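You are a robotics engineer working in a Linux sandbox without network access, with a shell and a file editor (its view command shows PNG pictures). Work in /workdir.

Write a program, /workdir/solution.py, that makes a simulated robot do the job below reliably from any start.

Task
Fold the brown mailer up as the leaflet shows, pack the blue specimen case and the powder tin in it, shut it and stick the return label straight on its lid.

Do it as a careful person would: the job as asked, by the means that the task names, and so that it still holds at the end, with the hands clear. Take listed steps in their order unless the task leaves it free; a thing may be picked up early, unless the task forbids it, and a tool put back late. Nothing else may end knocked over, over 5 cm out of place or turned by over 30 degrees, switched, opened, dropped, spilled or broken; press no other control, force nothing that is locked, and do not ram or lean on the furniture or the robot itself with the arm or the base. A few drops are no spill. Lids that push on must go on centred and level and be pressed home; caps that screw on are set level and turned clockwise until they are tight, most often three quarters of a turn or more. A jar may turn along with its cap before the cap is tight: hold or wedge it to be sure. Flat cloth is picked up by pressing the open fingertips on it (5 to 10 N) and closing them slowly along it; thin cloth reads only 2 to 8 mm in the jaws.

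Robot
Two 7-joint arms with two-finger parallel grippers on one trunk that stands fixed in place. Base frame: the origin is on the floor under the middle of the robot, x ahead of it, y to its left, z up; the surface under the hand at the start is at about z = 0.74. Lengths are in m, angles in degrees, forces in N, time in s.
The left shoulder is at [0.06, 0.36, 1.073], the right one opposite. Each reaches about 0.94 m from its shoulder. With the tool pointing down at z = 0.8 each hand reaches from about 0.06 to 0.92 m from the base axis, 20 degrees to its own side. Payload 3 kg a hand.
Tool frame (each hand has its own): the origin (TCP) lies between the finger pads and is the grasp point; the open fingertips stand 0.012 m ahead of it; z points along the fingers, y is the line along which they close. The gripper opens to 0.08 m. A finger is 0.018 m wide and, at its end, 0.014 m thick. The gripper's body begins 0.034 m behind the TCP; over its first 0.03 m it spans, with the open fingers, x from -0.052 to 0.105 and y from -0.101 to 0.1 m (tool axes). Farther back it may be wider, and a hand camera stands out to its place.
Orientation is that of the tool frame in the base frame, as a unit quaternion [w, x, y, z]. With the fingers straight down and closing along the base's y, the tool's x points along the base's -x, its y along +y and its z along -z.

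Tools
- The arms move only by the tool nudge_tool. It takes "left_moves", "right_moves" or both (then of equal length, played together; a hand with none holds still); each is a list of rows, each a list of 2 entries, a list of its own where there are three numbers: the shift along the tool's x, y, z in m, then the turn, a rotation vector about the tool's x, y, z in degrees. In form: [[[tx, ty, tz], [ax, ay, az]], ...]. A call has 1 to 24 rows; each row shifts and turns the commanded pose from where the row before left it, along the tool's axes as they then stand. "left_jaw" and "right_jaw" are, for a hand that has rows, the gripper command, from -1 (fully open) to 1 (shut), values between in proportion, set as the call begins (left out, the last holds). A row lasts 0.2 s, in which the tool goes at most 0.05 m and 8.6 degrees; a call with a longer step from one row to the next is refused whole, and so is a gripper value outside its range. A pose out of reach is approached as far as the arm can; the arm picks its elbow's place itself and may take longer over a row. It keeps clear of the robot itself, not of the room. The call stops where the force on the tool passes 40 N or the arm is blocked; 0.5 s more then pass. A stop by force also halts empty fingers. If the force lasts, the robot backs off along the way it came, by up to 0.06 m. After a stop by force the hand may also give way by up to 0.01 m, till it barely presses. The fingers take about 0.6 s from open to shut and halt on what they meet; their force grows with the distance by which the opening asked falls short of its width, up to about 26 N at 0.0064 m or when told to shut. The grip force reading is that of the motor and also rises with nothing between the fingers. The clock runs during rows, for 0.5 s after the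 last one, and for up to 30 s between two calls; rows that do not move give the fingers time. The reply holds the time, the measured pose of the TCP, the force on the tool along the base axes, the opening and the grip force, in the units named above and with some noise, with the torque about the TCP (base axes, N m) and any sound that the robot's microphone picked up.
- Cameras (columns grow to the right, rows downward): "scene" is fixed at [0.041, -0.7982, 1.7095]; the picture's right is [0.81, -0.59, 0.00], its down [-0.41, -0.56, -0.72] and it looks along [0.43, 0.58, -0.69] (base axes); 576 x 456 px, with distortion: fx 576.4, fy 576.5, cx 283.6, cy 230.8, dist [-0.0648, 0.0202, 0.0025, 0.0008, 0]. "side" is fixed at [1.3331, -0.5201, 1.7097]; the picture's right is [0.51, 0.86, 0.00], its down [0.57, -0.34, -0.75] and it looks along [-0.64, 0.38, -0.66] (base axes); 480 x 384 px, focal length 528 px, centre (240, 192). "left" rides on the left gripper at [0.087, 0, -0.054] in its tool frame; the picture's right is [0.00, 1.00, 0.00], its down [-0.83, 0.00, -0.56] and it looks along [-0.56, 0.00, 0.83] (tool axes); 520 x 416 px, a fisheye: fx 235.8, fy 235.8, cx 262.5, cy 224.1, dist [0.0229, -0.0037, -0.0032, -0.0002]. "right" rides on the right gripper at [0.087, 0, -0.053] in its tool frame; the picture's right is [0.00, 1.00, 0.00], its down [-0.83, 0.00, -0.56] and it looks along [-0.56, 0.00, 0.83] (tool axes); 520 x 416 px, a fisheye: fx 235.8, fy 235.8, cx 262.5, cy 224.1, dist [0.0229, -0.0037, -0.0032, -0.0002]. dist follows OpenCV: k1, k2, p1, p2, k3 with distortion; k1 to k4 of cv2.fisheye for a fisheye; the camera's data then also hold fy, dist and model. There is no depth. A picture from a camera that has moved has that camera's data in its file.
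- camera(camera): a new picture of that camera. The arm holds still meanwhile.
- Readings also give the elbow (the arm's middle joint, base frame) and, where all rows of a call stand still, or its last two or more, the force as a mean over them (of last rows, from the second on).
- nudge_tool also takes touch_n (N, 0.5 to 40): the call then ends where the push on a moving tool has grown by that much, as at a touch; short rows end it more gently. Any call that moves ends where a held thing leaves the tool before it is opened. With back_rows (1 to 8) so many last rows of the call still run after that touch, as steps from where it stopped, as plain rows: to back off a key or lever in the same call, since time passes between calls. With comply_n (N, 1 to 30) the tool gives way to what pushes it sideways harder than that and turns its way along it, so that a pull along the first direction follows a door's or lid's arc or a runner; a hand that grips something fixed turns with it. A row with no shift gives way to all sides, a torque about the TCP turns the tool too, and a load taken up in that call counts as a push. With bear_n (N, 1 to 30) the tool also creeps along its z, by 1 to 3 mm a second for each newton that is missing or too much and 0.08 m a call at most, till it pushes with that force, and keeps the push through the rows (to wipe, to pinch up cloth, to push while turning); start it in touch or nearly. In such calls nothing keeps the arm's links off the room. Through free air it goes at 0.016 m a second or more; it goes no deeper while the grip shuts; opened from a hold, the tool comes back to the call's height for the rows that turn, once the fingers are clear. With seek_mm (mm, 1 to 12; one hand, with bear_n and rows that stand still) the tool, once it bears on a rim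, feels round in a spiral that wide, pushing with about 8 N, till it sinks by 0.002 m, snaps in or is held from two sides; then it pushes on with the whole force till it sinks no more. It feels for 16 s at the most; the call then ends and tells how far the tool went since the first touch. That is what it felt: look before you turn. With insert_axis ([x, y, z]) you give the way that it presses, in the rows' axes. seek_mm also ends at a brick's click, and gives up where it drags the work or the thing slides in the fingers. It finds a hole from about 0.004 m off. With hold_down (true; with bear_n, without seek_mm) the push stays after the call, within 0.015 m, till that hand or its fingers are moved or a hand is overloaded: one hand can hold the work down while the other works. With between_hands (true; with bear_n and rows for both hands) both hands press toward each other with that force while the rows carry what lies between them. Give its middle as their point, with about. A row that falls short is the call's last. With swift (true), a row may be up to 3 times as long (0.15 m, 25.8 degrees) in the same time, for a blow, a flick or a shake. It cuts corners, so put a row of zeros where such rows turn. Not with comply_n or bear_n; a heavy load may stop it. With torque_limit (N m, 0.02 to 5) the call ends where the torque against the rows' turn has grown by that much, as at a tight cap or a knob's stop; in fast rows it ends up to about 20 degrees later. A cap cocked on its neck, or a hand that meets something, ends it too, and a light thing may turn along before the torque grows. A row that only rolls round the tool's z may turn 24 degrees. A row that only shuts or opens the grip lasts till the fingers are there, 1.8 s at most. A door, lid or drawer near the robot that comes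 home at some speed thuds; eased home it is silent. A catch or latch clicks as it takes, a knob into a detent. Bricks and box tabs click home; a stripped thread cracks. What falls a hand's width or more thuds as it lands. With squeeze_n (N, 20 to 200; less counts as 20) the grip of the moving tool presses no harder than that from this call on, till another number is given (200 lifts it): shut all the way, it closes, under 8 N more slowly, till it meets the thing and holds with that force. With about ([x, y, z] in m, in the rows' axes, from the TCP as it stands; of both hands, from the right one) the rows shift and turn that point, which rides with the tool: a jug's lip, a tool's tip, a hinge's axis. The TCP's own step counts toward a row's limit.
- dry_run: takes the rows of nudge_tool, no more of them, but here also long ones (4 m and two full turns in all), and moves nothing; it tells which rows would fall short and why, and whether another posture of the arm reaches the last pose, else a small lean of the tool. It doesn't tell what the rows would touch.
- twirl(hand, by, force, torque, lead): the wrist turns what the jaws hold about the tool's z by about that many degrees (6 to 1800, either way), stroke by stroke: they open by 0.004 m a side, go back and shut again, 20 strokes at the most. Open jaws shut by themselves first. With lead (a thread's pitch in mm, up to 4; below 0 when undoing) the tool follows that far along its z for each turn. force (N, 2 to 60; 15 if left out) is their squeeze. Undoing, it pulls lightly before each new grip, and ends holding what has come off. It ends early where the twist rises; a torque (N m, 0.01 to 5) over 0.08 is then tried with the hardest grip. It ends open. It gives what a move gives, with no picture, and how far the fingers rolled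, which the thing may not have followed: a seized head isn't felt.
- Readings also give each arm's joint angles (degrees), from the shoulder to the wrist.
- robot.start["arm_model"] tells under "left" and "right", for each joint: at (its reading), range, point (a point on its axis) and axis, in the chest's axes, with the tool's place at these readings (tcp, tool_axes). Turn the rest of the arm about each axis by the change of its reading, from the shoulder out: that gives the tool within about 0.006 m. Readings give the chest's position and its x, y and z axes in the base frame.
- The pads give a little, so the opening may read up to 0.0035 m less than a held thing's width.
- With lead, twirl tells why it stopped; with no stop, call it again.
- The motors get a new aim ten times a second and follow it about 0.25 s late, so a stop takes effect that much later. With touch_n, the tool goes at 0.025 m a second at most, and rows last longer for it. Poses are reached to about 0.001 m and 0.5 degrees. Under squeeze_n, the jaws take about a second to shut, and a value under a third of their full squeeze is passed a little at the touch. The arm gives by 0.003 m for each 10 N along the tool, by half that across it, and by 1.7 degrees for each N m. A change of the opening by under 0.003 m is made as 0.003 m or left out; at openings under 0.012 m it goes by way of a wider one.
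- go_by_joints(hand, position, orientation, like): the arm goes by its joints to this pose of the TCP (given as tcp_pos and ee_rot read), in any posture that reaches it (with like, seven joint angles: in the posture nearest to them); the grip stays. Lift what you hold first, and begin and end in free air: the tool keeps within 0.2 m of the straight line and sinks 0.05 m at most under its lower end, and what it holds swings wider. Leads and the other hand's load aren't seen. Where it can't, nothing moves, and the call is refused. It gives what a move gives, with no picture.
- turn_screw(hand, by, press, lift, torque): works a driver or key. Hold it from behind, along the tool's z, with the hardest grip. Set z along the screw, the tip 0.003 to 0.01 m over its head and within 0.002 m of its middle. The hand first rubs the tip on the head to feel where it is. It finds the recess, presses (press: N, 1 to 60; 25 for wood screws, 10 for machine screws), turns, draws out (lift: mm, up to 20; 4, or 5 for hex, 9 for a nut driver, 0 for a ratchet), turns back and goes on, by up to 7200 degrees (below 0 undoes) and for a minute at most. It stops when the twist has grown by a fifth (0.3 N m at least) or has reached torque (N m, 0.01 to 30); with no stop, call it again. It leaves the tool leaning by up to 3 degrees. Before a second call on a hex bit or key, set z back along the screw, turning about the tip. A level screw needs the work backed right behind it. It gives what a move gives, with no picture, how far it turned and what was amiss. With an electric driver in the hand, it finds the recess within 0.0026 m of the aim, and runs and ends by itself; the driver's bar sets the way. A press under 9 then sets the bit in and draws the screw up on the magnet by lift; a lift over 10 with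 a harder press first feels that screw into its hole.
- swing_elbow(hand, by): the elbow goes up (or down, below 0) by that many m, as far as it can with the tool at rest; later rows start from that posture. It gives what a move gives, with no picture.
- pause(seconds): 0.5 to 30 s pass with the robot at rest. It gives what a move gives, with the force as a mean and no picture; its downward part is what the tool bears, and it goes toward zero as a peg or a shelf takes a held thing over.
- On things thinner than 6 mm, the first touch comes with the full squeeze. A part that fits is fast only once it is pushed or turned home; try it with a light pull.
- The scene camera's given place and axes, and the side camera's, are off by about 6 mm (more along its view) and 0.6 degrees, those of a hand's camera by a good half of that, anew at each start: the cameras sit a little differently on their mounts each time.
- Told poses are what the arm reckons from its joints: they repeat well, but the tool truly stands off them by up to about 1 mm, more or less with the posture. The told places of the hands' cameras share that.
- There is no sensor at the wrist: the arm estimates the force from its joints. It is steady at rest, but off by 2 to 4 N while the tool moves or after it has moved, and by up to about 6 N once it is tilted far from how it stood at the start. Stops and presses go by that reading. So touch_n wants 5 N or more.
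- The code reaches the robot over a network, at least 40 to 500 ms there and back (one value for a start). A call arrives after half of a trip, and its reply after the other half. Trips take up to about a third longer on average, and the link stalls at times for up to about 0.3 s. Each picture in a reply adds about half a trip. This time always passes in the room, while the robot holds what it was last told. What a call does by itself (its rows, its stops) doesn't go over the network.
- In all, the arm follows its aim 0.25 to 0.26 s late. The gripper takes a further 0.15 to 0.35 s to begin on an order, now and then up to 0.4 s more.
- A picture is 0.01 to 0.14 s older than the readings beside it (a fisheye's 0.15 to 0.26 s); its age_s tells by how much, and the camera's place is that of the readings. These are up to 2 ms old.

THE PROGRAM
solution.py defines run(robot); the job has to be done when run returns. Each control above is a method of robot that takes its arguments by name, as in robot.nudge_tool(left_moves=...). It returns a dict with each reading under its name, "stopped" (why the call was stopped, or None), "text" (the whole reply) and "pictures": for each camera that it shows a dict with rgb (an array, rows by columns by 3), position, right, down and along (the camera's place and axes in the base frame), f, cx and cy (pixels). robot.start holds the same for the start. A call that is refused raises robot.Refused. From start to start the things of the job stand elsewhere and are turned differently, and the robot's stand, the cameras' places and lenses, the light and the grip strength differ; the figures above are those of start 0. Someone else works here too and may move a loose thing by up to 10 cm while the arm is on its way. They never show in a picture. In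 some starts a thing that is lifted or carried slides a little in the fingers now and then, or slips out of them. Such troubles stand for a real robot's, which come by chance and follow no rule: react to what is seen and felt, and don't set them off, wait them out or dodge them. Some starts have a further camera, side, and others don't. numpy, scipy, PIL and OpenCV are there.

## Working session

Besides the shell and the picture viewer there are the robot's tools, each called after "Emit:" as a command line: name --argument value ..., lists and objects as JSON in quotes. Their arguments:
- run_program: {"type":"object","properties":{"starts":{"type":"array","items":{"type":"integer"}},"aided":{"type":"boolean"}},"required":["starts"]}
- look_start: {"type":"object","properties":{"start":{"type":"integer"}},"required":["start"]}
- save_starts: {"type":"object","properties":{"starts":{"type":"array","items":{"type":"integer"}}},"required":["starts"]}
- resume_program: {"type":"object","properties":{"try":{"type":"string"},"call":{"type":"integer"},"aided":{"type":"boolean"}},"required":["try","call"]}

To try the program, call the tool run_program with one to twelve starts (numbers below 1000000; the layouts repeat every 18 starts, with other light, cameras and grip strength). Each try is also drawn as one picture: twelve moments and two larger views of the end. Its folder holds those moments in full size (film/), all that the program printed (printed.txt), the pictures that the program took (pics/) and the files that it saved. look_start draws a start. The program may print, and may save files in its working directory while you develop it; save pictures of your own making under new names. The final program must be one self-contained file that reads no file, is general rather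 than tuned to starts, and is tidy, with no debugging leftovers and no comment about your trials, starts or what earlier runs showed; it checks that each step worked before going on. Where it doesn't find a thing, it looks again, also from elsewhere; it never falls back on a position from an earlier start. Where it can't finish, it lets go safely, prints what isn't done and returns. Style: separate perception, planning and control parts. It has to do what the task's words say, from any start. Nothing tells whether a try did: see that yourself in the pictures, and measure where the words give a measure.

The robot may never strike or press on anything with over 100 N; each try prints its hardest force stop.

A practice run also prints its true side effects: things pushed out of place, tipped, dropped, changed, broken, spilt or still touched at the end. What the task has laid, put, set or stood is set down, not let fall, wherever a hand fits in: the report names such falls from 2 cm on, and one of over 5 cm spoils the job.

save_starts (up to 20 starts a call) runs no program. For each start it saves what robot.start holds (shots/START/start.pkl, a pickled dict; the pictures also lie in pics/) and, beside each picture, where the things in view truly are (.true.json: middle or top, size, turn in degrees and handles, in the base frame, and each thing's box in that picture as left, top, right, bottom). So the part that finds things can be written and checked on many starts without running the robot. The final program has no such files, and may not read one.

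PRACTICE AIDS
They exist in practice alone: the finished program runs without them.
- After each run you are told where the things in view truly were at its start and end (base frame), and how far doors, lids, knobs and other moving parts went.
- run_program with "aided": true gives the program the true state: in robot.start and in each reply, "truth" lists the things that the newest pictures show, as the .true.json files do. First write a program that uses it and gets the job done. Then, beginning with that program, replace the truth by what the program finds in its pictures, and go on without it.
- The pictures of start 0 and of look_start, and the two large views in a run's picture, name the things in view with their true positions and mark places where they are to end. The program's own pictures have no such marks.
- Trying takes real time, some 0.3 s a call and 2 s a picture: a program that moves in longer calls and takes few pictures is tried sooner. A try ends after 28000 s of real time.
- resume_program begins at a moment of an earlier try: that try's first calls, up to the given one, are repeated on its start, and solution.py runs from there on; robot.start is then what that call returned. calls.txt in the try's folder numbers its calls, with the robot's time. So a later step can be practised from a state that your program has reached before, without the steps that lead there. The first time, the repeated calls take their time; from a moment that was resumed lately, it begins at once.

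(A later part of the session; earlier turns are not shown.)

Emit:
run_program --starts '[100,101,102,103,104,105]' --aided false

```text
start 100: the program ran to its end; ended at 910 s after 523 calls; force stops 0; side effects: none; picture: runs/059_start100/film.png
truly, at the start (base frame, m): brown mailer middle [0.542, -0.048, 0.741], turned -106.0 degrees; blue specimen case middle [0.508, 0.288, 0.749], turned -77.0 degrees; brown mailer inside top [0.546, -0.049, 0.743], turned -106.0 degrees; powder tin middle [0.656, 0.321, 0.749], turned -121.0 degrees; return label middle [0.528, -0.351, 0.816], turned -82.0 degrees; brown mailer right back ear middle [0.592, -0.174, 0.741], turned to 0.0 degrees (shut 90.0, open 0.0); brown mailer right outer wall middle [0.51, -0.164, 0.741], turned to -0.0 degrees (shut 90.0, open 0.0); brown mailer right wall top middle [0.5, -0.197, 0.741], turned to -0.0 degrees (shut 90.0, open 0.0); brown mailer right inner wall middle [0.491, -0.23, 0.741], turned to -0.0 degrees (shut 90.0, open 0.0); label feeder middle [0.57, -0.344, 0.777], turned -82.0 degrees; brown mailer right lid wing middle [0.673, -0.189, 0.741], turned to 0.0 degrees (shut 90.0, open 0.0); brown mailer back wall middle [0.622, -0.071, 0.741], turned to -0.0 degrees (shut 90.0, open 0.0); brown mailer right front ear middle [0.435, -0.13, 0.741], turned to -0.0 degrees (shut 90.0, open 0.0); brown mailer lid middle [0.701, -0.092, 0.741], turned to -0.0 degrees (shut 90.0, open 0.0); brown mailer front wall middle [0.462, -0.026, 0.741], turned to 0.0 degrees (shut 90.0, open 0.0); brown mailer left inner wall middle [0.593, 0.134, 0.741], turned to -0.0 degrees (shut 90.0, open 0.0)
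truly, at the end (base frame, m): brown mailer middle [0.451, -0.015, 0.741], turned -96.0 degrees; blue specimen case middle [0.45, 0.012, 0.752], turned -4.0 degrees; brown mailer inside top [0.455, -0.015, 0.743], turned -96.0 degrees; powder tin middle [0.437, -0.04, 0.752], turned -126.0 degrees; return label middle [0.451, -0.015, 0.804], turned -96.0 degrees; label feeder middle [0.57, -0.344, 0.777], turned -82.0 degrees; brown mailer left wall top middle [0.459, 0.07, 0.804], turned to 94.6 degrees (shut 90.0, open 0.0); brown mailer right wall top middle [0.443, -0.099, 0.805], turned to 90.0 degrees (shut 90.0, open 0.0); brown mailer left back ear middle [0.487, 0.067, 0.771], turned to 89.5 degrees (shut 90.0, open 0.0); brown mailer right back ear middle [0.471, -0.102, 0.771], turned to 89.5 degrees (shut 90.0, open 0.0); brown mailer left outer wall middle [0.46, 0.073, 0.773], turned to 89.6 degrees (shut 90.0, open 0.0); brown mailer left inner wall middle [0.459, 0.066, 0.773], turned to 84.8 degrees (shut 90.0, open 0.0); brown mailer left lid wing middle [0.46, 0.058, 0.779], turned to 98.8 degrees (shut 90.0, open 0.0); brown mailer right outer wall middle [0.443, -0.103, 0.773], turned to 89.6 degrees (shut 90.0, open 0.0); brown mailer right inner wall middle [0.443, -0.096, 0.774], turned to 89.3 degrees (shut 90.0, open 0.0); brown mailer left front ear middle [0.43, 0.073, 0.772], turned to 89.4 degrees (shut 90.0, open 0.0)
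truly, parts that move: brown mailer right back ear turns from 90 (shut) to 0 (open) degrees: 0 at the start, 0 to 157 on the way, 89.5 at the end; brown mailer right outer wall turns from 90 (shut) to 0 (open) degrees: -0 at the start, -3.7 to 90.4 on the way, 89.6 at the end; brown mailer right wall top turns from 90 (shut) to 0 (open) degrees: -0 at the start, -0 to 98.7 on the way, 90 at the end; brown mailer right inner wall turns from 90 (shut) to 0 (open) degrees: -0 at the start, -0 to 109.1 on the way, 89.3 at the end; brown mailer right lid wing turns from 90 (shut) to 0 (open) degrees: 0 at the start, 0 to 172 on the way, 103.3 at the end; brown mailer back wall turns from 90 (shut) to 0 (open) degrees: -0 at the start, -0 to 139 on the way, 91.2 at the end; brown mailer right front ear turns from 90 (shut) to 0 (open) degrees: -0 at the start, -1.8 to 150.3 on the way, 89.4 at the end; brown mailer lid turns from 90 (shut) to 0 (open) degrees: -0 at the start, -3.3 to 91.5 on the way, 91.5 at the end
The mailer is folded, packed, shut and labelled.

start 101: the program ran to its end; ended at 943 s after 550 calls; force stops 0; side effects: none; picture: runs/059_start101/film.png
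truly, at the start (base frame, m): brown mailer middle [0.587, -0.006, 0.741], turned -110.0 degrees; blue specimen case middle [0.643, 0.397, 0.749], turned -63.0 degrees; brown mailer inside top [0.591, -0.008, 0.743], turned -110.0 degrees; powder tin middle [0.749, 0.349, 0.749], turned -127.0 degrees; return label middle [0.67, -0.256, 0.816], turned -96.0 degrees; brown mailer right outer wall middle [0.546, -0.119, 0.741], turned to -0.0 degrees (shut 90.0, open 0.0); brown mailer right back ear middle [0.627, -0.135, 0.741], turned to 0.0 degrees (shut 90.0, open 0.0); brown mailer right wall top middle [0.534, -0.152, 0.741], turned to -0.0 degrees (shut 90.0, open 0.0); brown mailer right inner wall middle [0.522, -0.184, 0.741], turned to -0.0 degrees (shut 90.0, open 0.0); brown mailer back wall middle [0.665, -0.035, 0.741], turned to -0.0 degrees (shut 90.0, open 0.0); brown mailer right front ear middle [0.473, -0.079, 0.741], turned to -0.0 degrees (shut 90.0, open 0.0); brown mailer right lid wing middle [0.707, -0.156, 0.741], turned to 0.0 degrees (shut 90.0, open 0.0); label feeder middle [0.713, -0.261, 0.777], turned -96.0 degrees; brown mailer front wall middle [0.509, 0.022, 0.741], turned to 0.0 degrees (shut 90.0, open 0.0); brown mailer lid middle [0.741, -0.062, 0.741], turned to -0.0 degrees (shut 90.0, open 0.0); brown mailer left inner wall middle [0.651, 0.171, 0.741], turned to -0.0 degrees (shut 90.0, open 0.0)
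truly, at the end (base frame, m): brown mailer middle [0.53, 0.092, 0.741], turned -93.0 degrees; blue specimen case middle [0.534, 0.12, 0.752], turned -2.0 degrees; brown mailer inside top [0.534, 0.091, 0.743], turned -93.0 degrees; powder tin middle [0.521, 0.066, 0.752], turned -130.0 degrees; return label middle [0.528, 0.092, 0.804], turned -92.0 degrees; label feeder middle [0.712, -0.261, 0.777], turned -96.0 degrees; brown mailer left wall top middle [0.534, 0.177, 0.804], turned to 94.5 degrees (shut 90.0, open 0.0); brown mailer right wall top middle [0.526, 0.007, 0.804], turned to 90.8 degrees (shut 90.0, open 0.0); brown mailer left back ear middle [0.563, 0.175, 0.771], turned to 89.5 degrees (shut 90.0, open 0.0); brown mailer left outer wall middle [0.534, 0.18, 0.773], turned to 89.6 degrees (shut 90.0, open 0.0); brown mailer right back ear middle [0.554, 0.005, 0.771], turned to 89.5 degrees (shut 90.0, open 0.0); brown mailer left inner wall middle [0.534, 0.173, 0.773], turned to 84.8 degrees (shut 90.0, open 0.0); brown mailer left lid wing middle [0.535, 0.165, 0.779], turned to 98.5 degrees (shut 90.0, open 0.0); brown mailer right outer wall middle [0.526, 0.003, 0.773], turned to 89.6 degrees (shut 90.0, open 0.0); brown mailer right inner wall middle [0.526, 0.01, 0.774], turned to 88.5 degrees (shut 90.0, open 0.0); brown mailer left front ear middle [0.505, 0.178, 0.772], turned to 89.4 degrees (shut 90.0, open 0.0)
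truly, parts that move: brown mailer right outer wall turns from 90 (shut) to 0 (open) degrees: -0 at the start, -3.1 to 90.4 on the way, 89.6 at the end; brown mailer right back ear turns from 90 (shut) to 0 (open) degrees: 0 at the start, 0 to 155.2 on the way, 89.5 at the end; brown mailer right wall top turns from 90 (shut) to 0 (open) degrees: -0 at the start, -0 to 99.3 on the way, 90.8 at the end; brown mailer right inner wall turns from 90 (shut) to 0 (open) degrees: -0 at the start, -0 to 109 on the way, 88.5 at the end; brown mailer back wall turns from 90 (shut) to 0 (open) degrees: -0 at the start, -0 to 130.3 on the way, 91.1 at the end; brown mailer right front ear turns from 90 (shut) to 0 (open) degrees: -0 at the start, -3 to 150.3 on the way, 89.4 at the end; brown mailer right lid wing turns from 90 (shut) to 0 (open) degrees: 0 at the start, 0 to 172 on the way, 103.2 at the end; brown mailer front wall turns from 90 (shut) to 0 (open) degrees: 0 at the start, -47.3 to 137 on the way, 89.3 at the end
Trouble: the left hand lost what it held.
The mailer is folded, packed, shut and labelled.

start 102: the program ran to its end; ended at 1144 s after 524 calls; force stops 0; side effects: none; picture: runs/059_start102/film.png
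truly, at the start (base frame, m): brown mailer middle [0.544, -0.036, 0.741], turned -106.0 degrees; blue specimen case middle [0.473, 0.268, 0.749], turned -117.0 degrees; brown mailer inside top [0.548, -0.037, 0.743], turned -106.0 degrees; powder tin middle [0.636, 0.225, 0.749], turned -101.0 degrees; return label middle [0.549, -0.371, 0.816], turned -75.0 degrees; label feeder middle [0.591, -0.36, 0.777], turned -75.0 degrees; brown mailer right inner wall middle [0.493, -0.218, 0.741], turned to -0.0 degrees (shut 90.0, open 0.0); brown mailer right back ear middle [0.594, -0.162, 0.741], turned to 0.0 degrees (shut 90.0, open 0.0); brown mailer right wall top middle [0.502, -0.185, 0.741], turned to -0.0 degrees (shut 90.0, open 0.0); brown mailer right lid wing middle [0.675, -0.177, 0.741], turned to 0.0 degrees (shut 90.0, open 0.0); brown mailer right outer wall middle [0.512, -0.152, 0.741], turned to -0.0 degrees (shut 90.0, open 0.0); brown mailer left inner wall middle [0.595, 0.146, 0.741], turned to -0.0 degrees (shut 90.0, open 0.0); brown mailer left wall top middle [0.586, 0.113, 0.741], turned to -0.0 degrees (shut 90.0, open 0.0); brown mailer right front ear middle [0.436, -0.118, 0.741], turned to -0.0 degrees (shut 90.0, open 0.0); brown mailer back wall middle [0.624, -0.059, 0.741], turned to -0.0 degrees (shut 90.0, open 0.0); brown mailer left outer wall middle [0.576, 0.079, 0.741], turned to -0.0 degrees (shut 90.0, open 0.0)
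truly, at the end (base frame, m): brown mailer middle [0.45, -0.037, 0.741], turned -94.0 degrees; blue specimen case middle [0.456, -0.01, 0.752], turned -3.0 degrees; brown mailer inside top [0.454, -0.037, 0.743], turned -94.0 degrees; powder tin middle [0.442, -0.063, 0.752], turned -105.0 degrees; return label middle [0.448, -0.037, 0.804], turned -94.0 degrees; label feeder middle [0.591, -0.36, 0.777], turned -75.0 degrees; brown mailer left wall top middle [0.456, 0.048, 0.804], turned to 94.3 degrees (shut 90.0, open 0.0); brown mailer right wall top middle [0.444, -0.122, 0.804], turned to 91.8 degrees (shut 90.0, open 0.0); brown mailer left back ear middle [0.484, 0.046, 0.771], turned to 89.5 degrees (shut 90.0, open 0.0); brown mailer right back ear middle [0.472, -0.124, 0.771], turned to 89.5 degrees (shut 90.0, open 0.0); brown mailer left outer wall middle [0.456, 0.052, 0.773], turned to 89.6 degrees (shut 90.0, open 0.0); brown mailer right outer wall middle [0.443, -0.125, 0.773], turned to 89.6 degrees (shut 90.0, open 0.0); brown mailer left inner wall middle [0.456, 0.045, 0.773], turned to 85.1 degrees (shut 90.0, open 0.0); brown mailer left lid wing middle [0.456, 0.036, 0.779], turned to 99.7 degrees (shut 90.0, open 0.0); brown mailer right inner wall middle [0.444, -0.118, 0.774], turned to 87.5 degrees (shut 90.0, open 0.0); brown mailer right lid wing middle [0.446, -0.108, 0.78], turned to 103.3 degrees (shut 90.0, open 0.0)
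truly, parts that move: brown mailer right inner wall turns from 90 (shut) to 0 (open) degrees: -0 at the start, -0 to 109.7 on the way, 87.5 at the end; brown mailer right back ear turns from 90 (shut) to 0 (open) degrees: 0 at the start, 0 to 157.7 on the way, 89.5 at the end; brown mailer right wall top turns from 90 (shut) to 0 (open) degrees: -0 at the start, -0 to 99.4 on the way, 91.8 at the end; brown mailer right lid wing turns from 90 (shut) to 0 (open) degrees: 0 at the start, 0 to 172 on the way, 103.3 at the end; brown mailer right outer wall turns from 90 (shut) to 0 (open) degrees: -0 at the start, -3.5 to 90.4 on the way, 89.6 at the end; brown mailer left inner wall turns from 90 (shut) to 0 (open) degrees: -0 at the start, -0 to 108.5 on the way, 85.1 at the end; brown mailer left wall top turns from 90 (shut) to 0 (open) degrees: -0 at the start, -0.5 to 99.6 on the way, 94.3 at the end; brown mailer right front ear turns from 90 (shut) to 0 (open) degrees: -0 at the start, -2.6 to 152.2 on the way, 89.4 at the end
The mailer is folded, packed, shut and labelled.

start 103: the program ran to its end; ended at 1069 s after 573 calls; force stops 1, the hardest at 40 N; side effects: none; picture: runs/059_start103/film.png
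truly, at the start (base frame, m): brown mailer middle [0.512, 0.032, 0.741], turned -126.0 degrees; blue specimen case middle [0.537, 0.293, 0.749], turned -109.0 degrees; brown mailer inside top [0.516, 0.03, 0.743], turned -126.0 degrees; powder tin middle [0.631, 0.298, 0.749], turned -65.0 degrees; return label middle [0.569, -0.316, 0.816], turned -90.0 degrees; brown mailer left inner wall middle [0.623, 0.186, 0.741], turned to -0.0 degrees (shut 90.0, open 0.0); brown mailer left wall top middle [0.603, 0.158, 0.741], turned to -0.0 degrees (shut 90.0, open 0.0); brown mailer left front ear middle [0.509, 0.167, 0.741], turned to -0.0 degrees (shut 90.0, open 0.0); brown mailer left outer wall middle [0.582, 0.13, 0.741], turned to -0.0 degrees (shut 90.0, open 0.0); label feeder middle [0.612, -0.316, 0.777], turned -90.0 degrees; brown mailer right lid wing middle [0.587, -0.145, 0.741], turned to 0.0 degrees (shut 90.0, open 0.0); brown mailer left back ear middle [0.641, 0.072, 0.741], turned to 0.0 degrees (shut 90.0, open 0.0); brown mailer tuck flap middle [0.709, -0.109, 0.741], turned to -0.0 degrees (shut 90.0, open 0.0); brown mailer lid middle [0.646, -0.064, 0.741], turned to -0.0 degrees (shut 90.0, open 0.0); brown mailer right back ear middle [0.516, -0.103, 0.741], turned to 0.0 degrees (shut 90.0, open 0.0); brown mailer front wall middle [0.445, 0.08, 0.741], turned to 0.0 degrees (shut 90.0, open 0.0)
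truly, at the end (base frame, m): brown mailer middle [0.45, 0.002, 0.741], turned -94.0 degrees; blue specimen case middle [0.453, 0.031, 0.752], turned -5.0 degrees; brown mailer inside top [0.454, 0.002, 0.743], turned -94.0 degrees; powder tin middle [0.442, -0.025, 0.752], turned -68.0 degrees; return label middle [0.45, 0.005, 0.804], turned -94.0 degrees; label feeder middle [0.612, -0.316, 0.777], turned -90.0 degrees; brown mailer left wall top middle [0.456, 0.087, 0.804], turned to 94.5 degrees (shut 90.0, open 0.0); brown mailer right wall top middle [0.444, -0.083, 0.804], turned to 93.4 degrees (shut 90.0, open 0.0); brown mailer left back ear middle [0.484, 0.085, 0.771], turned to 89.5 degrees (shut 90.0, open 0.0); brown mailer right back ear middle [0.472, -0.085, 0.771], turned to 89.5 degrees (shut 90.0, open 0.0); brown mailer left outer wall middle [0.456, 0.091, 0.773], turned to 89.6 degrees (shut 90.0, open 0.0); brown mailer right outer wall middle [0.444, -0.086, 0.773], turned to 89.6 degrees (shut 90.0, open 0.0); brown mailer left inner wall middle [0.456, 0.083, 0.773], turned to 84.8 degrees (shut 90.0, open 0.0); brown mailer left lid wing middle [0.457, 0.075, 0.779], turned to 99.0 degrees (shut 90.0, open 0.0); brown mailer right inner wall middle [0.444, -0.079, 0.773], turned to 85.9 degrees (shut 90.0, open 0.0); brown mailer right lid wing middle [0.446, -0.069, 0.78], turned to 103.3 degrees (shut 90.0, open 0.0)
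truly, parts that move: brown mailer left inner wall turns from 90 (shut) to 0 (open) degrees: -0 at the start, -0 to 108.6 on the way, 84.8 at the end; brown mailer left wall top turns from 90 (shut) to 0 (open) degrees: -0 at the start, -0.4 to 99.5 on the way, 94.5 at the end; brown mailer left front ear turns from 90 (shut) to 0 (open) degrees: -0 at the start, -3.2 to 150.1 on the way, 89.4 at the end; brown mailer left outer wall turns from 90 (shut) to 0 (open) degrees: -0 at the start, -3.2 to 90.4 on the way, 89.6 at the end; brown mailer right lid wing turns from 90 (shut) to 0 (open) degrees: 0 at the start, 0 to 172 on the way, 103.3 at the end; brown mailer left back ear turns from 90 (shut) to 0 (open) degrees: 0 at the start, -2 to 158.6 on the way, 89.5 at the end; brown mailer tuck flap turns from 90 (shut) to 0 (open) degrees: -0 at the start, -0 to 126.1 on the way, 88.1 at the end; brown mailer lid turns from 90 (shut) to 0 (open) degrees: -0 at the start, -3 to 91.5 on the way, 91.5 at the end
Trouble: the left hand lost what it held.
The mailer is folded, packed, shut and labelled.

start 104: the program ran to its end; ended at 905 s after 522 calls; force stops 0; side effects: none; picture: runs/059_start104/film.png
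truly, at the start (base frame, m): brown mailer middle [0.495, -0.035, 0.741], turned -95.0 degrees; blue specimen case middle [0.518, 0.273, 0.749], turned -87.0 degrees; brown mailer inside top [0.499, -0.036, 0.743], turned -95.0 degrees; powder tin middle [0.621, 0.27, 0.749], turned -93.0 degrees; return label middle [0.547, -0.391, 0.816], turned -85.0 degrees; label feeder middle [0.59, -0.387, 0.777], turned -85.0 degrees; brown mailer right inner wall middle [0.477, -0.223, 0.741], turned to -0.0 degrees (shut 90.0, open 0.0); brown mailer left inner wall middle [0.512, 0.153, 0.741], turned to -0.0 degrees (shut 90.0, open 0.0); brown mailer right wall top middle [0.48, -0.19, 0.741], turned to -0.0 degrees (shut 90.0, open 0.0); brown mailer left back ear middle [0.586, 0.064, 0.741], turned to 0.0 degrees (shut 90.0, open 0.0); brown mailer left wall top middle [0.509, 0.119, 0.741], turned to -0.0 degrees (shut 90.0, open 0.0); brown mailer right outer wall middle [0.484, -0.155, 0.741], turned to -0.0 degrees (shut 90.0, open 0.0); brown mailer left lid wing middle [0.667, 0.049, 0.741], turned to 0.0 degrees (shut 90.0, open 0.0); brown mailer right back ear middle [0.566, -0.15, 0.741], turned to 0.0 degrees (shut 90.0, open 0.0); brown mailer left outer wall middle [0.506, 0.084, 0.741], turned to -0.0 degrees (shut 90.0, open 0.0); brown mailer right front ear middle [0.404, -0.135, 0.741], turned to -0.0 degrees (shut 90.0, open 0.0)
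truly, at the end (base frame, m): brown mailer middle [0.457, -0.042, 0.741], turned -94.0 degrees; blue specimen case middle [0.457, -0.015, 0.752], turned -4.0 degrees; brown mailer inside top [0.461, -0.042, 0.743], turned -94.0 degrees; powder tin middle [0.445, -0.07, 0.752], turned -96.0 degrees; return label middle [0.455, -0.038, 0.804], turned -95.0 degrees; label feeder middle [0.59, -0.387, 0.777], turned -85.0 degrees; brown mailer left wall top middle [0.463, 0.043, 0.804], turned to 94.2 degrees (shut 90.0, open 0.0); brown mailer right wall top middle [0.451, -0.127, 0.805], turned to 90.4 degrees (shut 90.0, open 0.0); brown mailer left back ear middle [0.491, 0.041, 0.771], turned to 89.5 degrees (shut 90.0, open 0.0); brown mailer left outer wall middle [0.464, 0.047, 0.773], turned to 89.6 degrees (shut 90.0, open 0.0); brown mailer right back ear middle [0.479, -0.128, 0.771], turned to 89.5 degrees (shut 90.0, open 0.0); brown mailer left inner wall middle [0.463, 0.04, 0.773], turned to 85.2 degrees (shut 90.0, open 0.0); brown mailer left lid wing middle [0.464, 0.032, 0.779], turned to 98.6 degrees (shut 90.0, open 0.0); brown mailer right outer wall middle [0.451, -0.13, 0.773], turned to 89.6 degrees (shut 90.0, open 0.0); brown mailer right inner wall middle [0.451, -0.123, 0.774], turned to 89.0 degrees (shut 90.0, open 0.0); brown mailer right lid wing middle [0.453, -0.113, 0.78], turned to 103.3 degrees (shut 90.0, open 0.0)
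truly, parts that move: brown mailer right inner wall turns from 90 (shut) to 0 (open) degrees: -0 at the start, -0 to 109.7 on the way, 89 at the end; brown mailer left inner wall turns from 90 (shut) to 0 (open) degrees: -0 at the start, -0 to 109.6 on the way, 85.2 at the end; brown mailer right wall top turns from 90 (shut) to 0 (open) degrees: -0 at the start, -0 to 97.5 on the way, 90.4 at the end; brown mailer left back ear turns from 90 (shut) to 0 (open) degrees: 0 at the start, -1.9 to 156.5 on the way, 89.5 at the end; brown mailer left wall top turns from 90 (shut) to 0 (open) degrees: -0 at the start, -0.4 to 99.5 on the way, 94.2 at the end; brown mailer right outer wall turns from 90 (shut) to 0 (open) degrees: -0 at the start, -3.5 to 90.4 on the way, 89.6 at the end; brown mailer left lid wing turns from 90 (shut) to 0 (open) degrees: 0 at the start, -0.3 to 172 on the way, 98.6 at the end; brown mailer right back ear turns from 90 (shut) to 0 (open) degrees: 0 at the start, 0 to 156.7 on the way, 89.5 at the end
The mailer is folded, packed, shut and labelled.

start 105: the program ran to its end; ended at 951 s after 561 calls; force stops 3, the hardest at 40 N; side effects: none; picture: runs/059_start105/film.png
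truly, at the start (base frame, m): brown mailer middle [0.548, 0.141, 0.741], turned -118.0 degrees; blue specimen case middle [0.47, 0.399, 0.749], turned -75.0 degrees; brown mailer inside top [0.551, 0.139, 0.743], turned -118.0 degrees; powder tin middle [0.641, 0.444, 0.749], turned -81.0 degrees; return label middle [0.564, -0.217, 0.816], turned -101.0 degrees; brown mailer right inner wall middle [0.46, -0.027, 0.741], turned to -0.0 degrees (shut 90.0, open 0.0); brown mailer right wall top middle [0.476, 0.003, 0.741], turned to -0.0 degrees (shut 90.0, open 0.0); brown mailer right outer wall middle [0.492, 0.034, 0.741], turned to -0.0 degrees (shut 90.0, open 0.0); brown mailer right front ear middle [0.426, 0.083, 0.741], turned to -0.0 degrees (shut 90.0, open 0.0); brown mailer left front ear middle [0.525, 0.274, 0.741], turned to -0.0 degrees (shut 90.0, open 0.0); brown mailer left inner wall middle [0.635, 0.308, 0.741], turned to -0.0 degrees (shut 90.0, open 0.0); brown mailer right back ear middle [0.57, 0.007, 0.741], turned to 0.0 degrees (shut 90.0, open 0.0); brown mailer left wall top middle [0.619, 0.278, 0.741], turned to -0.0 degrees (shut 90.0, open 0.0); brown mailer left outer wall middle [0.603, 0.247, 0.741], turned to -0.0 degrees (shut 90.0, open 0.0); label feeder middle [0.606, -0.225, 0.777], turned -101.0 degrees; brown mailer front wall middle [0.474, 0.179, 0.741], turned to 0.0 degrees (shut 90.0, open 0.0)
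truly, at the end (base frame, m): brown mailer middle [0.451, 0.114, 0.741], turned -92.0 degrees; blue specimen case middle [0.453, 0.141, 0.752], turned -1.0 degrees; brown mailer inside top [0.455, 0.113, 0.743], turned -92.0 degrees; powder tin middle [0.442, 0.087, 0.752], turned -83.0 degrees; return label middle [0.449, 0.116, 0.804], turned -93.0 degrees; label feeder middle [0.606, -0.225, 0.777], turned -101.0 degrees; brown mailer left wall top middle [0.454, 0.199, 0.804], turned to 94.5 degrees (shut 90.0, open 0.0); brown mailer right wall top middle [0.447, 0.028, 0.804], turned to 93.6 degrees (shut 90.0, open 0.0); brown mailer left back ear middle [0.482, 0.198, 0.771], turned to 89.5 degrees (shut 90.0, open 0.0); brown mailer right back ear middle [0.476, 0.027, 0.771], turned to 89.5 degrees (shut 90.0, open 0.0); brown mailer left outer wall middle [0.454, 0.202, 0.773], turned to 89.6 degrees (shut 90.0, open 0.0); brown mailer right outer wall middle [0.447, 0.025, 0.773], turned to 89.6 degrees (shut 90.0, open 0.0); brown mailer left inner wall middle [0.454, 0.195, 0.773], turned to 84.9 degrees (shut 90.0, open 0.0); brown mailer left lid wing middle [0.455, 0.187, 0.779], turned to 98.5 degrees (shut 90.0, open 0.0); brown mailer right inner wall middle [0.447, 0.032, 0.773], turned to 85.7 degrees (shut 90.0, open 0.0); brown mailer right lid wing middle [0.449, 0.042, 0.78], turned to 103.3 degrees (shut 90.0, open 0.0)
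truly, parts that move: brown mailer right inner wall turns from 90 (shut) to 0 (open) degrees: -0 at the start, -0 to 109.9 on the way, 85.7 at the end; brown mailer right wall top turns from 90 (shut) to 0 (open) degrees: -0 at the start, -0 to 96.1 on the way, 93.6 at the end; brown mailer right outer wall turns from 90 (shut) to 0 (open) degrees: -0 at the start, -3.3 to 90.5 on the way, 89.6 at the end; brown mailer right front ear turns from 90 (shut) to 0 (open) degrees: -0 at the start, -3 to 152.3 on the way, 89.4 at the end; brown mailer left front ear turns from 90 (shut) to 0 (open) degrees: -0 at the start, -3 to 147 on the way, 89.4 at the end; brown mailer left inner wall turns from 90 (shut) to 0 (open) degrees: -0 at the start, -0 to 109.7 on the way, 84.9 at the end; brown mailer right back ear turns from 90 (shut) to 0 (open) degrees: 0 at the start, 0 to 156.3 on the way, 89.5 at the end; brown mailer left wall top turns from 90 (shut) to 0 (open) degrees: -0 at the start, -0.4 to 99.5 on the way, 94.5 at the end
Trouble: the left hand was stopped in row 1 (left hand): the force on the tool passed its limit at 40 N (the readings are from after the stop); the commanded pose is now the measured one.
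The mailer is folded, packed, shut and labelled.
```

```bash
cd /workdir; ls runs/059_start101 runs/059_start101/film; head -c 1500 runs/059_start101/calls.txt; cat runs/059_start101/printed.txt; cat dev/mont.py
```

```text
runs/059_start101:
calls.txt
film
film.png
pics
printed.txt
solution.py

runs/059_start101/film:
00_0s.png
01_41s.png
02_79s.png
03_118s.png
04_170s.png
05_242s.png
06_303s.png
07_422s.png
08_585s.png
09_724s.png
10_850s.png
11_943s.png
1 1.1 s pause
2 1.2 s camera
3 2.5 s pause
4 2.6 s camera
5 5.6 s go_by_joints
6 7.7 s go_by_joints
7 8.8 s pause
8 9.0 s camera
9 14.2 s go_by_joints
10 15.3 s pause
11 15.5 s camera
12 17.5 s go_by_joints
13 18.6 s pause
14 18.8 s camera
15 21.4 s go_by_joints
16 22.5 s pause
17 22.6 s camera
18 27.5 s go_by_joints
19 28.6 s pause
20 28.7 s camera
21 34.0 s go_by_joints
22 35.1 s pause
23 35.2 s camera
24 37.2 s go_by_joints
25 38.4 s pause
26 38.5 s camera
27 40.6 s go_by_joints
28 42.0 s pause
29 42.1 s camera
30 46.9 s nudge_tool
31 48.5 s go_by_joints
32 50.1 s nudge_tool
33 51.2 s pause
34 51.3 s camera
35 53.1 s nudge_tool
36 54.4 s nudge_tool
37 56.3 s nudge_tool
38 57.1 s nudge_tool
39 61.7 s nudge_tool
40 63.0 s nudge_tool
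41 63.8 s nudge_tool
42 65.7 s nudge_tool
43 67.3 s go_by_joints
44 68.8 s nudge_tool
45 69.9 s pause
46 70.0 s camera
47 71.7 s nudge_tool
48 73.9 s go_by_joints
49 75.5 s nudge_tool
50 76.5 s nudge_tool
51 78.2 s nudge_tool
52 79.1 s nudge_tool
53 81.7 s nudge_tool
54 84.0 s nudge_tool
55 86.9 s go_by_joints
56 90.1 s nudge_tool
57 92.5 s nudge_tool
58 94.5 s nudge_tool
59 95.9 s nudge_tool
60 97.2 s nudge_tool
61 98.4 s nudge_tool
62 99.5 s go_by_joints
63 100.9 s nudge_tool
64 102.0 s pause
65 102.2 s camera
66 103.8 s nudge_tool
67 106.2 s go_by_joints
68 108.1 s nudge_tool
69 109.5 s nudge_tool
70 111.3 s nudge_tool
71 112.3 s nudge_tool
72 117.6 s nudge_tool
73 119.6 s nudge_tool
74 122.3 s pause
75 125.1 s nudge_tool
76 127.6 s nudge_toolTrouble: the left hand lost what it held.
The mailer is folded, packed, shut and labelled.
import sys,cv2,numpy as np
# mont.py cols scale files[:x0,y0,x1,y1]
cols=int(sys.argv[1]); W=int(sys.argv[2]); F=[]
for a in sys.argv[3:]:
    p,*c=a.split(':'); im=cv2.imread(p)
    if c: x0,y0,x1,y1=map(int,c[0].split(',')); im=im[y0:y1,x0:x1]
    im=cv2.resize(im,(W,int(W*.8)),interpolation=cv2.INTER_CUBIC); cv2.putText(im,p.split('/')[-1][:-4],(3,14),0,.5,(0,0,255),1); F.append(im)
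F+=[F[0]*0]*(-len(F)%cols); cv2.imwrite('v/a.png',np.vstack([np.hstack(F[i:i+cols]) for i in range(0,len(F),cols)]))
```

View /workdir/runs/059_start101/film.png

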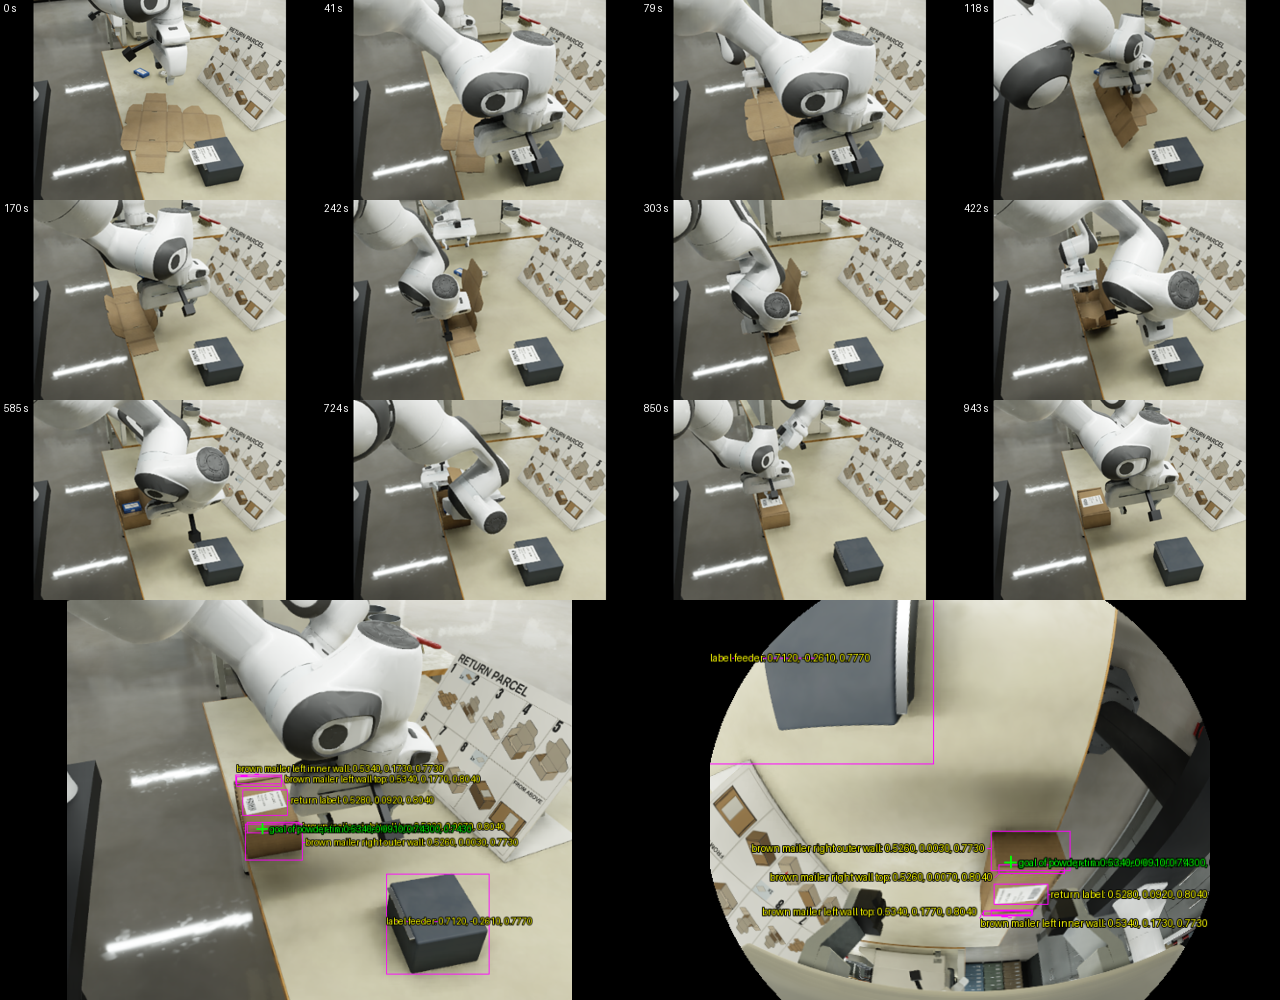

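```bash
cd /workdir && for s in 100 101 102 103 104 105; do ls runs/059_start$s/pics | tail -2 | tr '\n' ' '; ls runs/059_start$s/pics | wc -l; done; ls runs/059_start101/pics | tr '\n' ' ' | sed 's/.png//g; s/[0-9]*_[a-z]*.json//g'; echo;  ls runs/059_start103/pics | tr '\n' ' ' | sed 's/.png//g; s/[0-9]*_[a-z]*.json//g'; echo; ls runs/059_start105/pics | tr '\n' ' ' | sed 's/.png//g; s/[0-9]*_[a-z]*.json//g'; echo; ls runs/059_start100/pics | tr '\n' ' ' | sed 's/.png//g; s/[0-9]*_[a-z]*.json//g'; grep -v -E '^[0-9]+ [0-9.]+ s [a-z_]+$' runs/059_start10*/calls.txt | head
```

```text
576_right.json 576_right.png 92
603_right.json 603_right.png 100
583_right.json 583_right.png 92
629_right.json 629_right.png 104
575_right.json 575_right.png 92
616_right.json 616_right.png 100
 000_left  000_right  000_scene  000_side  002_left  004_right  009_right  013_right  016_right  020_right  024_left  028_left  031_left  035_left  041_left  056_left  080_left  101_left  120_left  143_left  148_right  176_right  182_left  209_left  215_left  238_right  243_right  251_left  282_right  287_right  325_left  330_left  333_left  345_left  350_left  353_left  369_left  374_right  380_left  383_left  394_left  427_left  439_right  454_left  459_right  463_right  472_left  479_left  494_right  603_right 
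 000_left  000_right  000_scene  000_side  002_left  004_right  009_right  013_right  017_right  020_right  024_left  028_left  032_left  035_left  041_left  055_left  071_left  086_left  108_left  128_left  147_left  169_left  174_right  202_right  207_left  234_left  240_left  263_right  268_right  276_left  307_right  312_right  350_left  355_left  358_left  374_left  379_right  384_left  387_left  399_left  404_left  407_left  419_left  452_left  463_right  479_left  484_right  488_right  498_left  505_left  519_right  629_right 
 000_left  000_right  000_scene  000_side  002_left  004_right  009_right  013_right  016_right  020_right  024_left  028_left  031_left  035_left  041_left  055_left  069_left  091_left  098_right  104_left  126_left  145_left  164_left  186_left  191_right  219_right  224_left  251_left  256_left  279_right  284_right  293_left  323_right  328_right  366_left  371_left  374_left  386_left  391_left  394_left  406_left  439_left  450_right  466_left  471_right  475_right  485_left  492_left  507_right  616_right 
 000_left  000_right  000_scene  000_side  002_left  004_right  009_right  013_right  016_right  020_right  024_left  028_left  031_left  035_left  041_left  056_left  080_left  101_left  120_left  143_left  148_right  176_right  182_left  209_left  214_left  238_right  243_right  251_left  282_right  287_right  325_left  330_left  333_left  345_left  350_left  353_left  365_left  398_left  410_right  425_left  431_right  435_right  444_left  451_left  466_right  576_right 
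```

```bash
cd /workdir && A=runs/059_start101/pics; B=runs/059_start103/pics; C=runs/059_start105/pics; python3 dev/mont.py 4 330 $A/350_left.png $A/353_left.png $A/380_left.png $A/394_left.png $B/355_left.png $B/358_left.png $B/384_left.png $B/419_left.png $C/055_left.png $C/069_left.png $C/091_left.png $C/126_left.png; sed -n '60,92p' runs/059_start105/calls.txt | tr '\n' ';'
```

```text
60 87.1 s nudge_tool;61 91.2 s nudge_tool;62 91.9 s nudge_tool;63 93.2 s nudge_tool;64 94.3 s nudge_tool;65 95.5 s nudge_tool;66 97.3 s nudge_tool;67 98.8 s nudge_tool;68 99.8 s nudge_tool;69 101.0 s nudge_tool;70 104.5 s nudge_tool;71 106.2 s go_by_joints;72 107.6 s nudge_tool;73 108.7 s pause;74 108.8 s camera;75 111.4 s nudge_tool;76 112.7 s nudge_tool;77 113.6 s go_by_joints;78 115.1 s nudge_tool;79 116.2 s pause;80 116.3 s camera;81 118.1 s nudge_tool;82 119.3 s go_by_joints;83 120.8 s nudge_tool;84 121.9 s pause;85 122.0 s camera;86 124.4 s nudge_tool;87 127.4 s go_by_joints;88 129.1 s nudge_tool;89 130.3 s nudge_tool;90 131.9 s nudge_tool;91 132.8 s nudge_tool;92 135.5 s nudge_tool;
```

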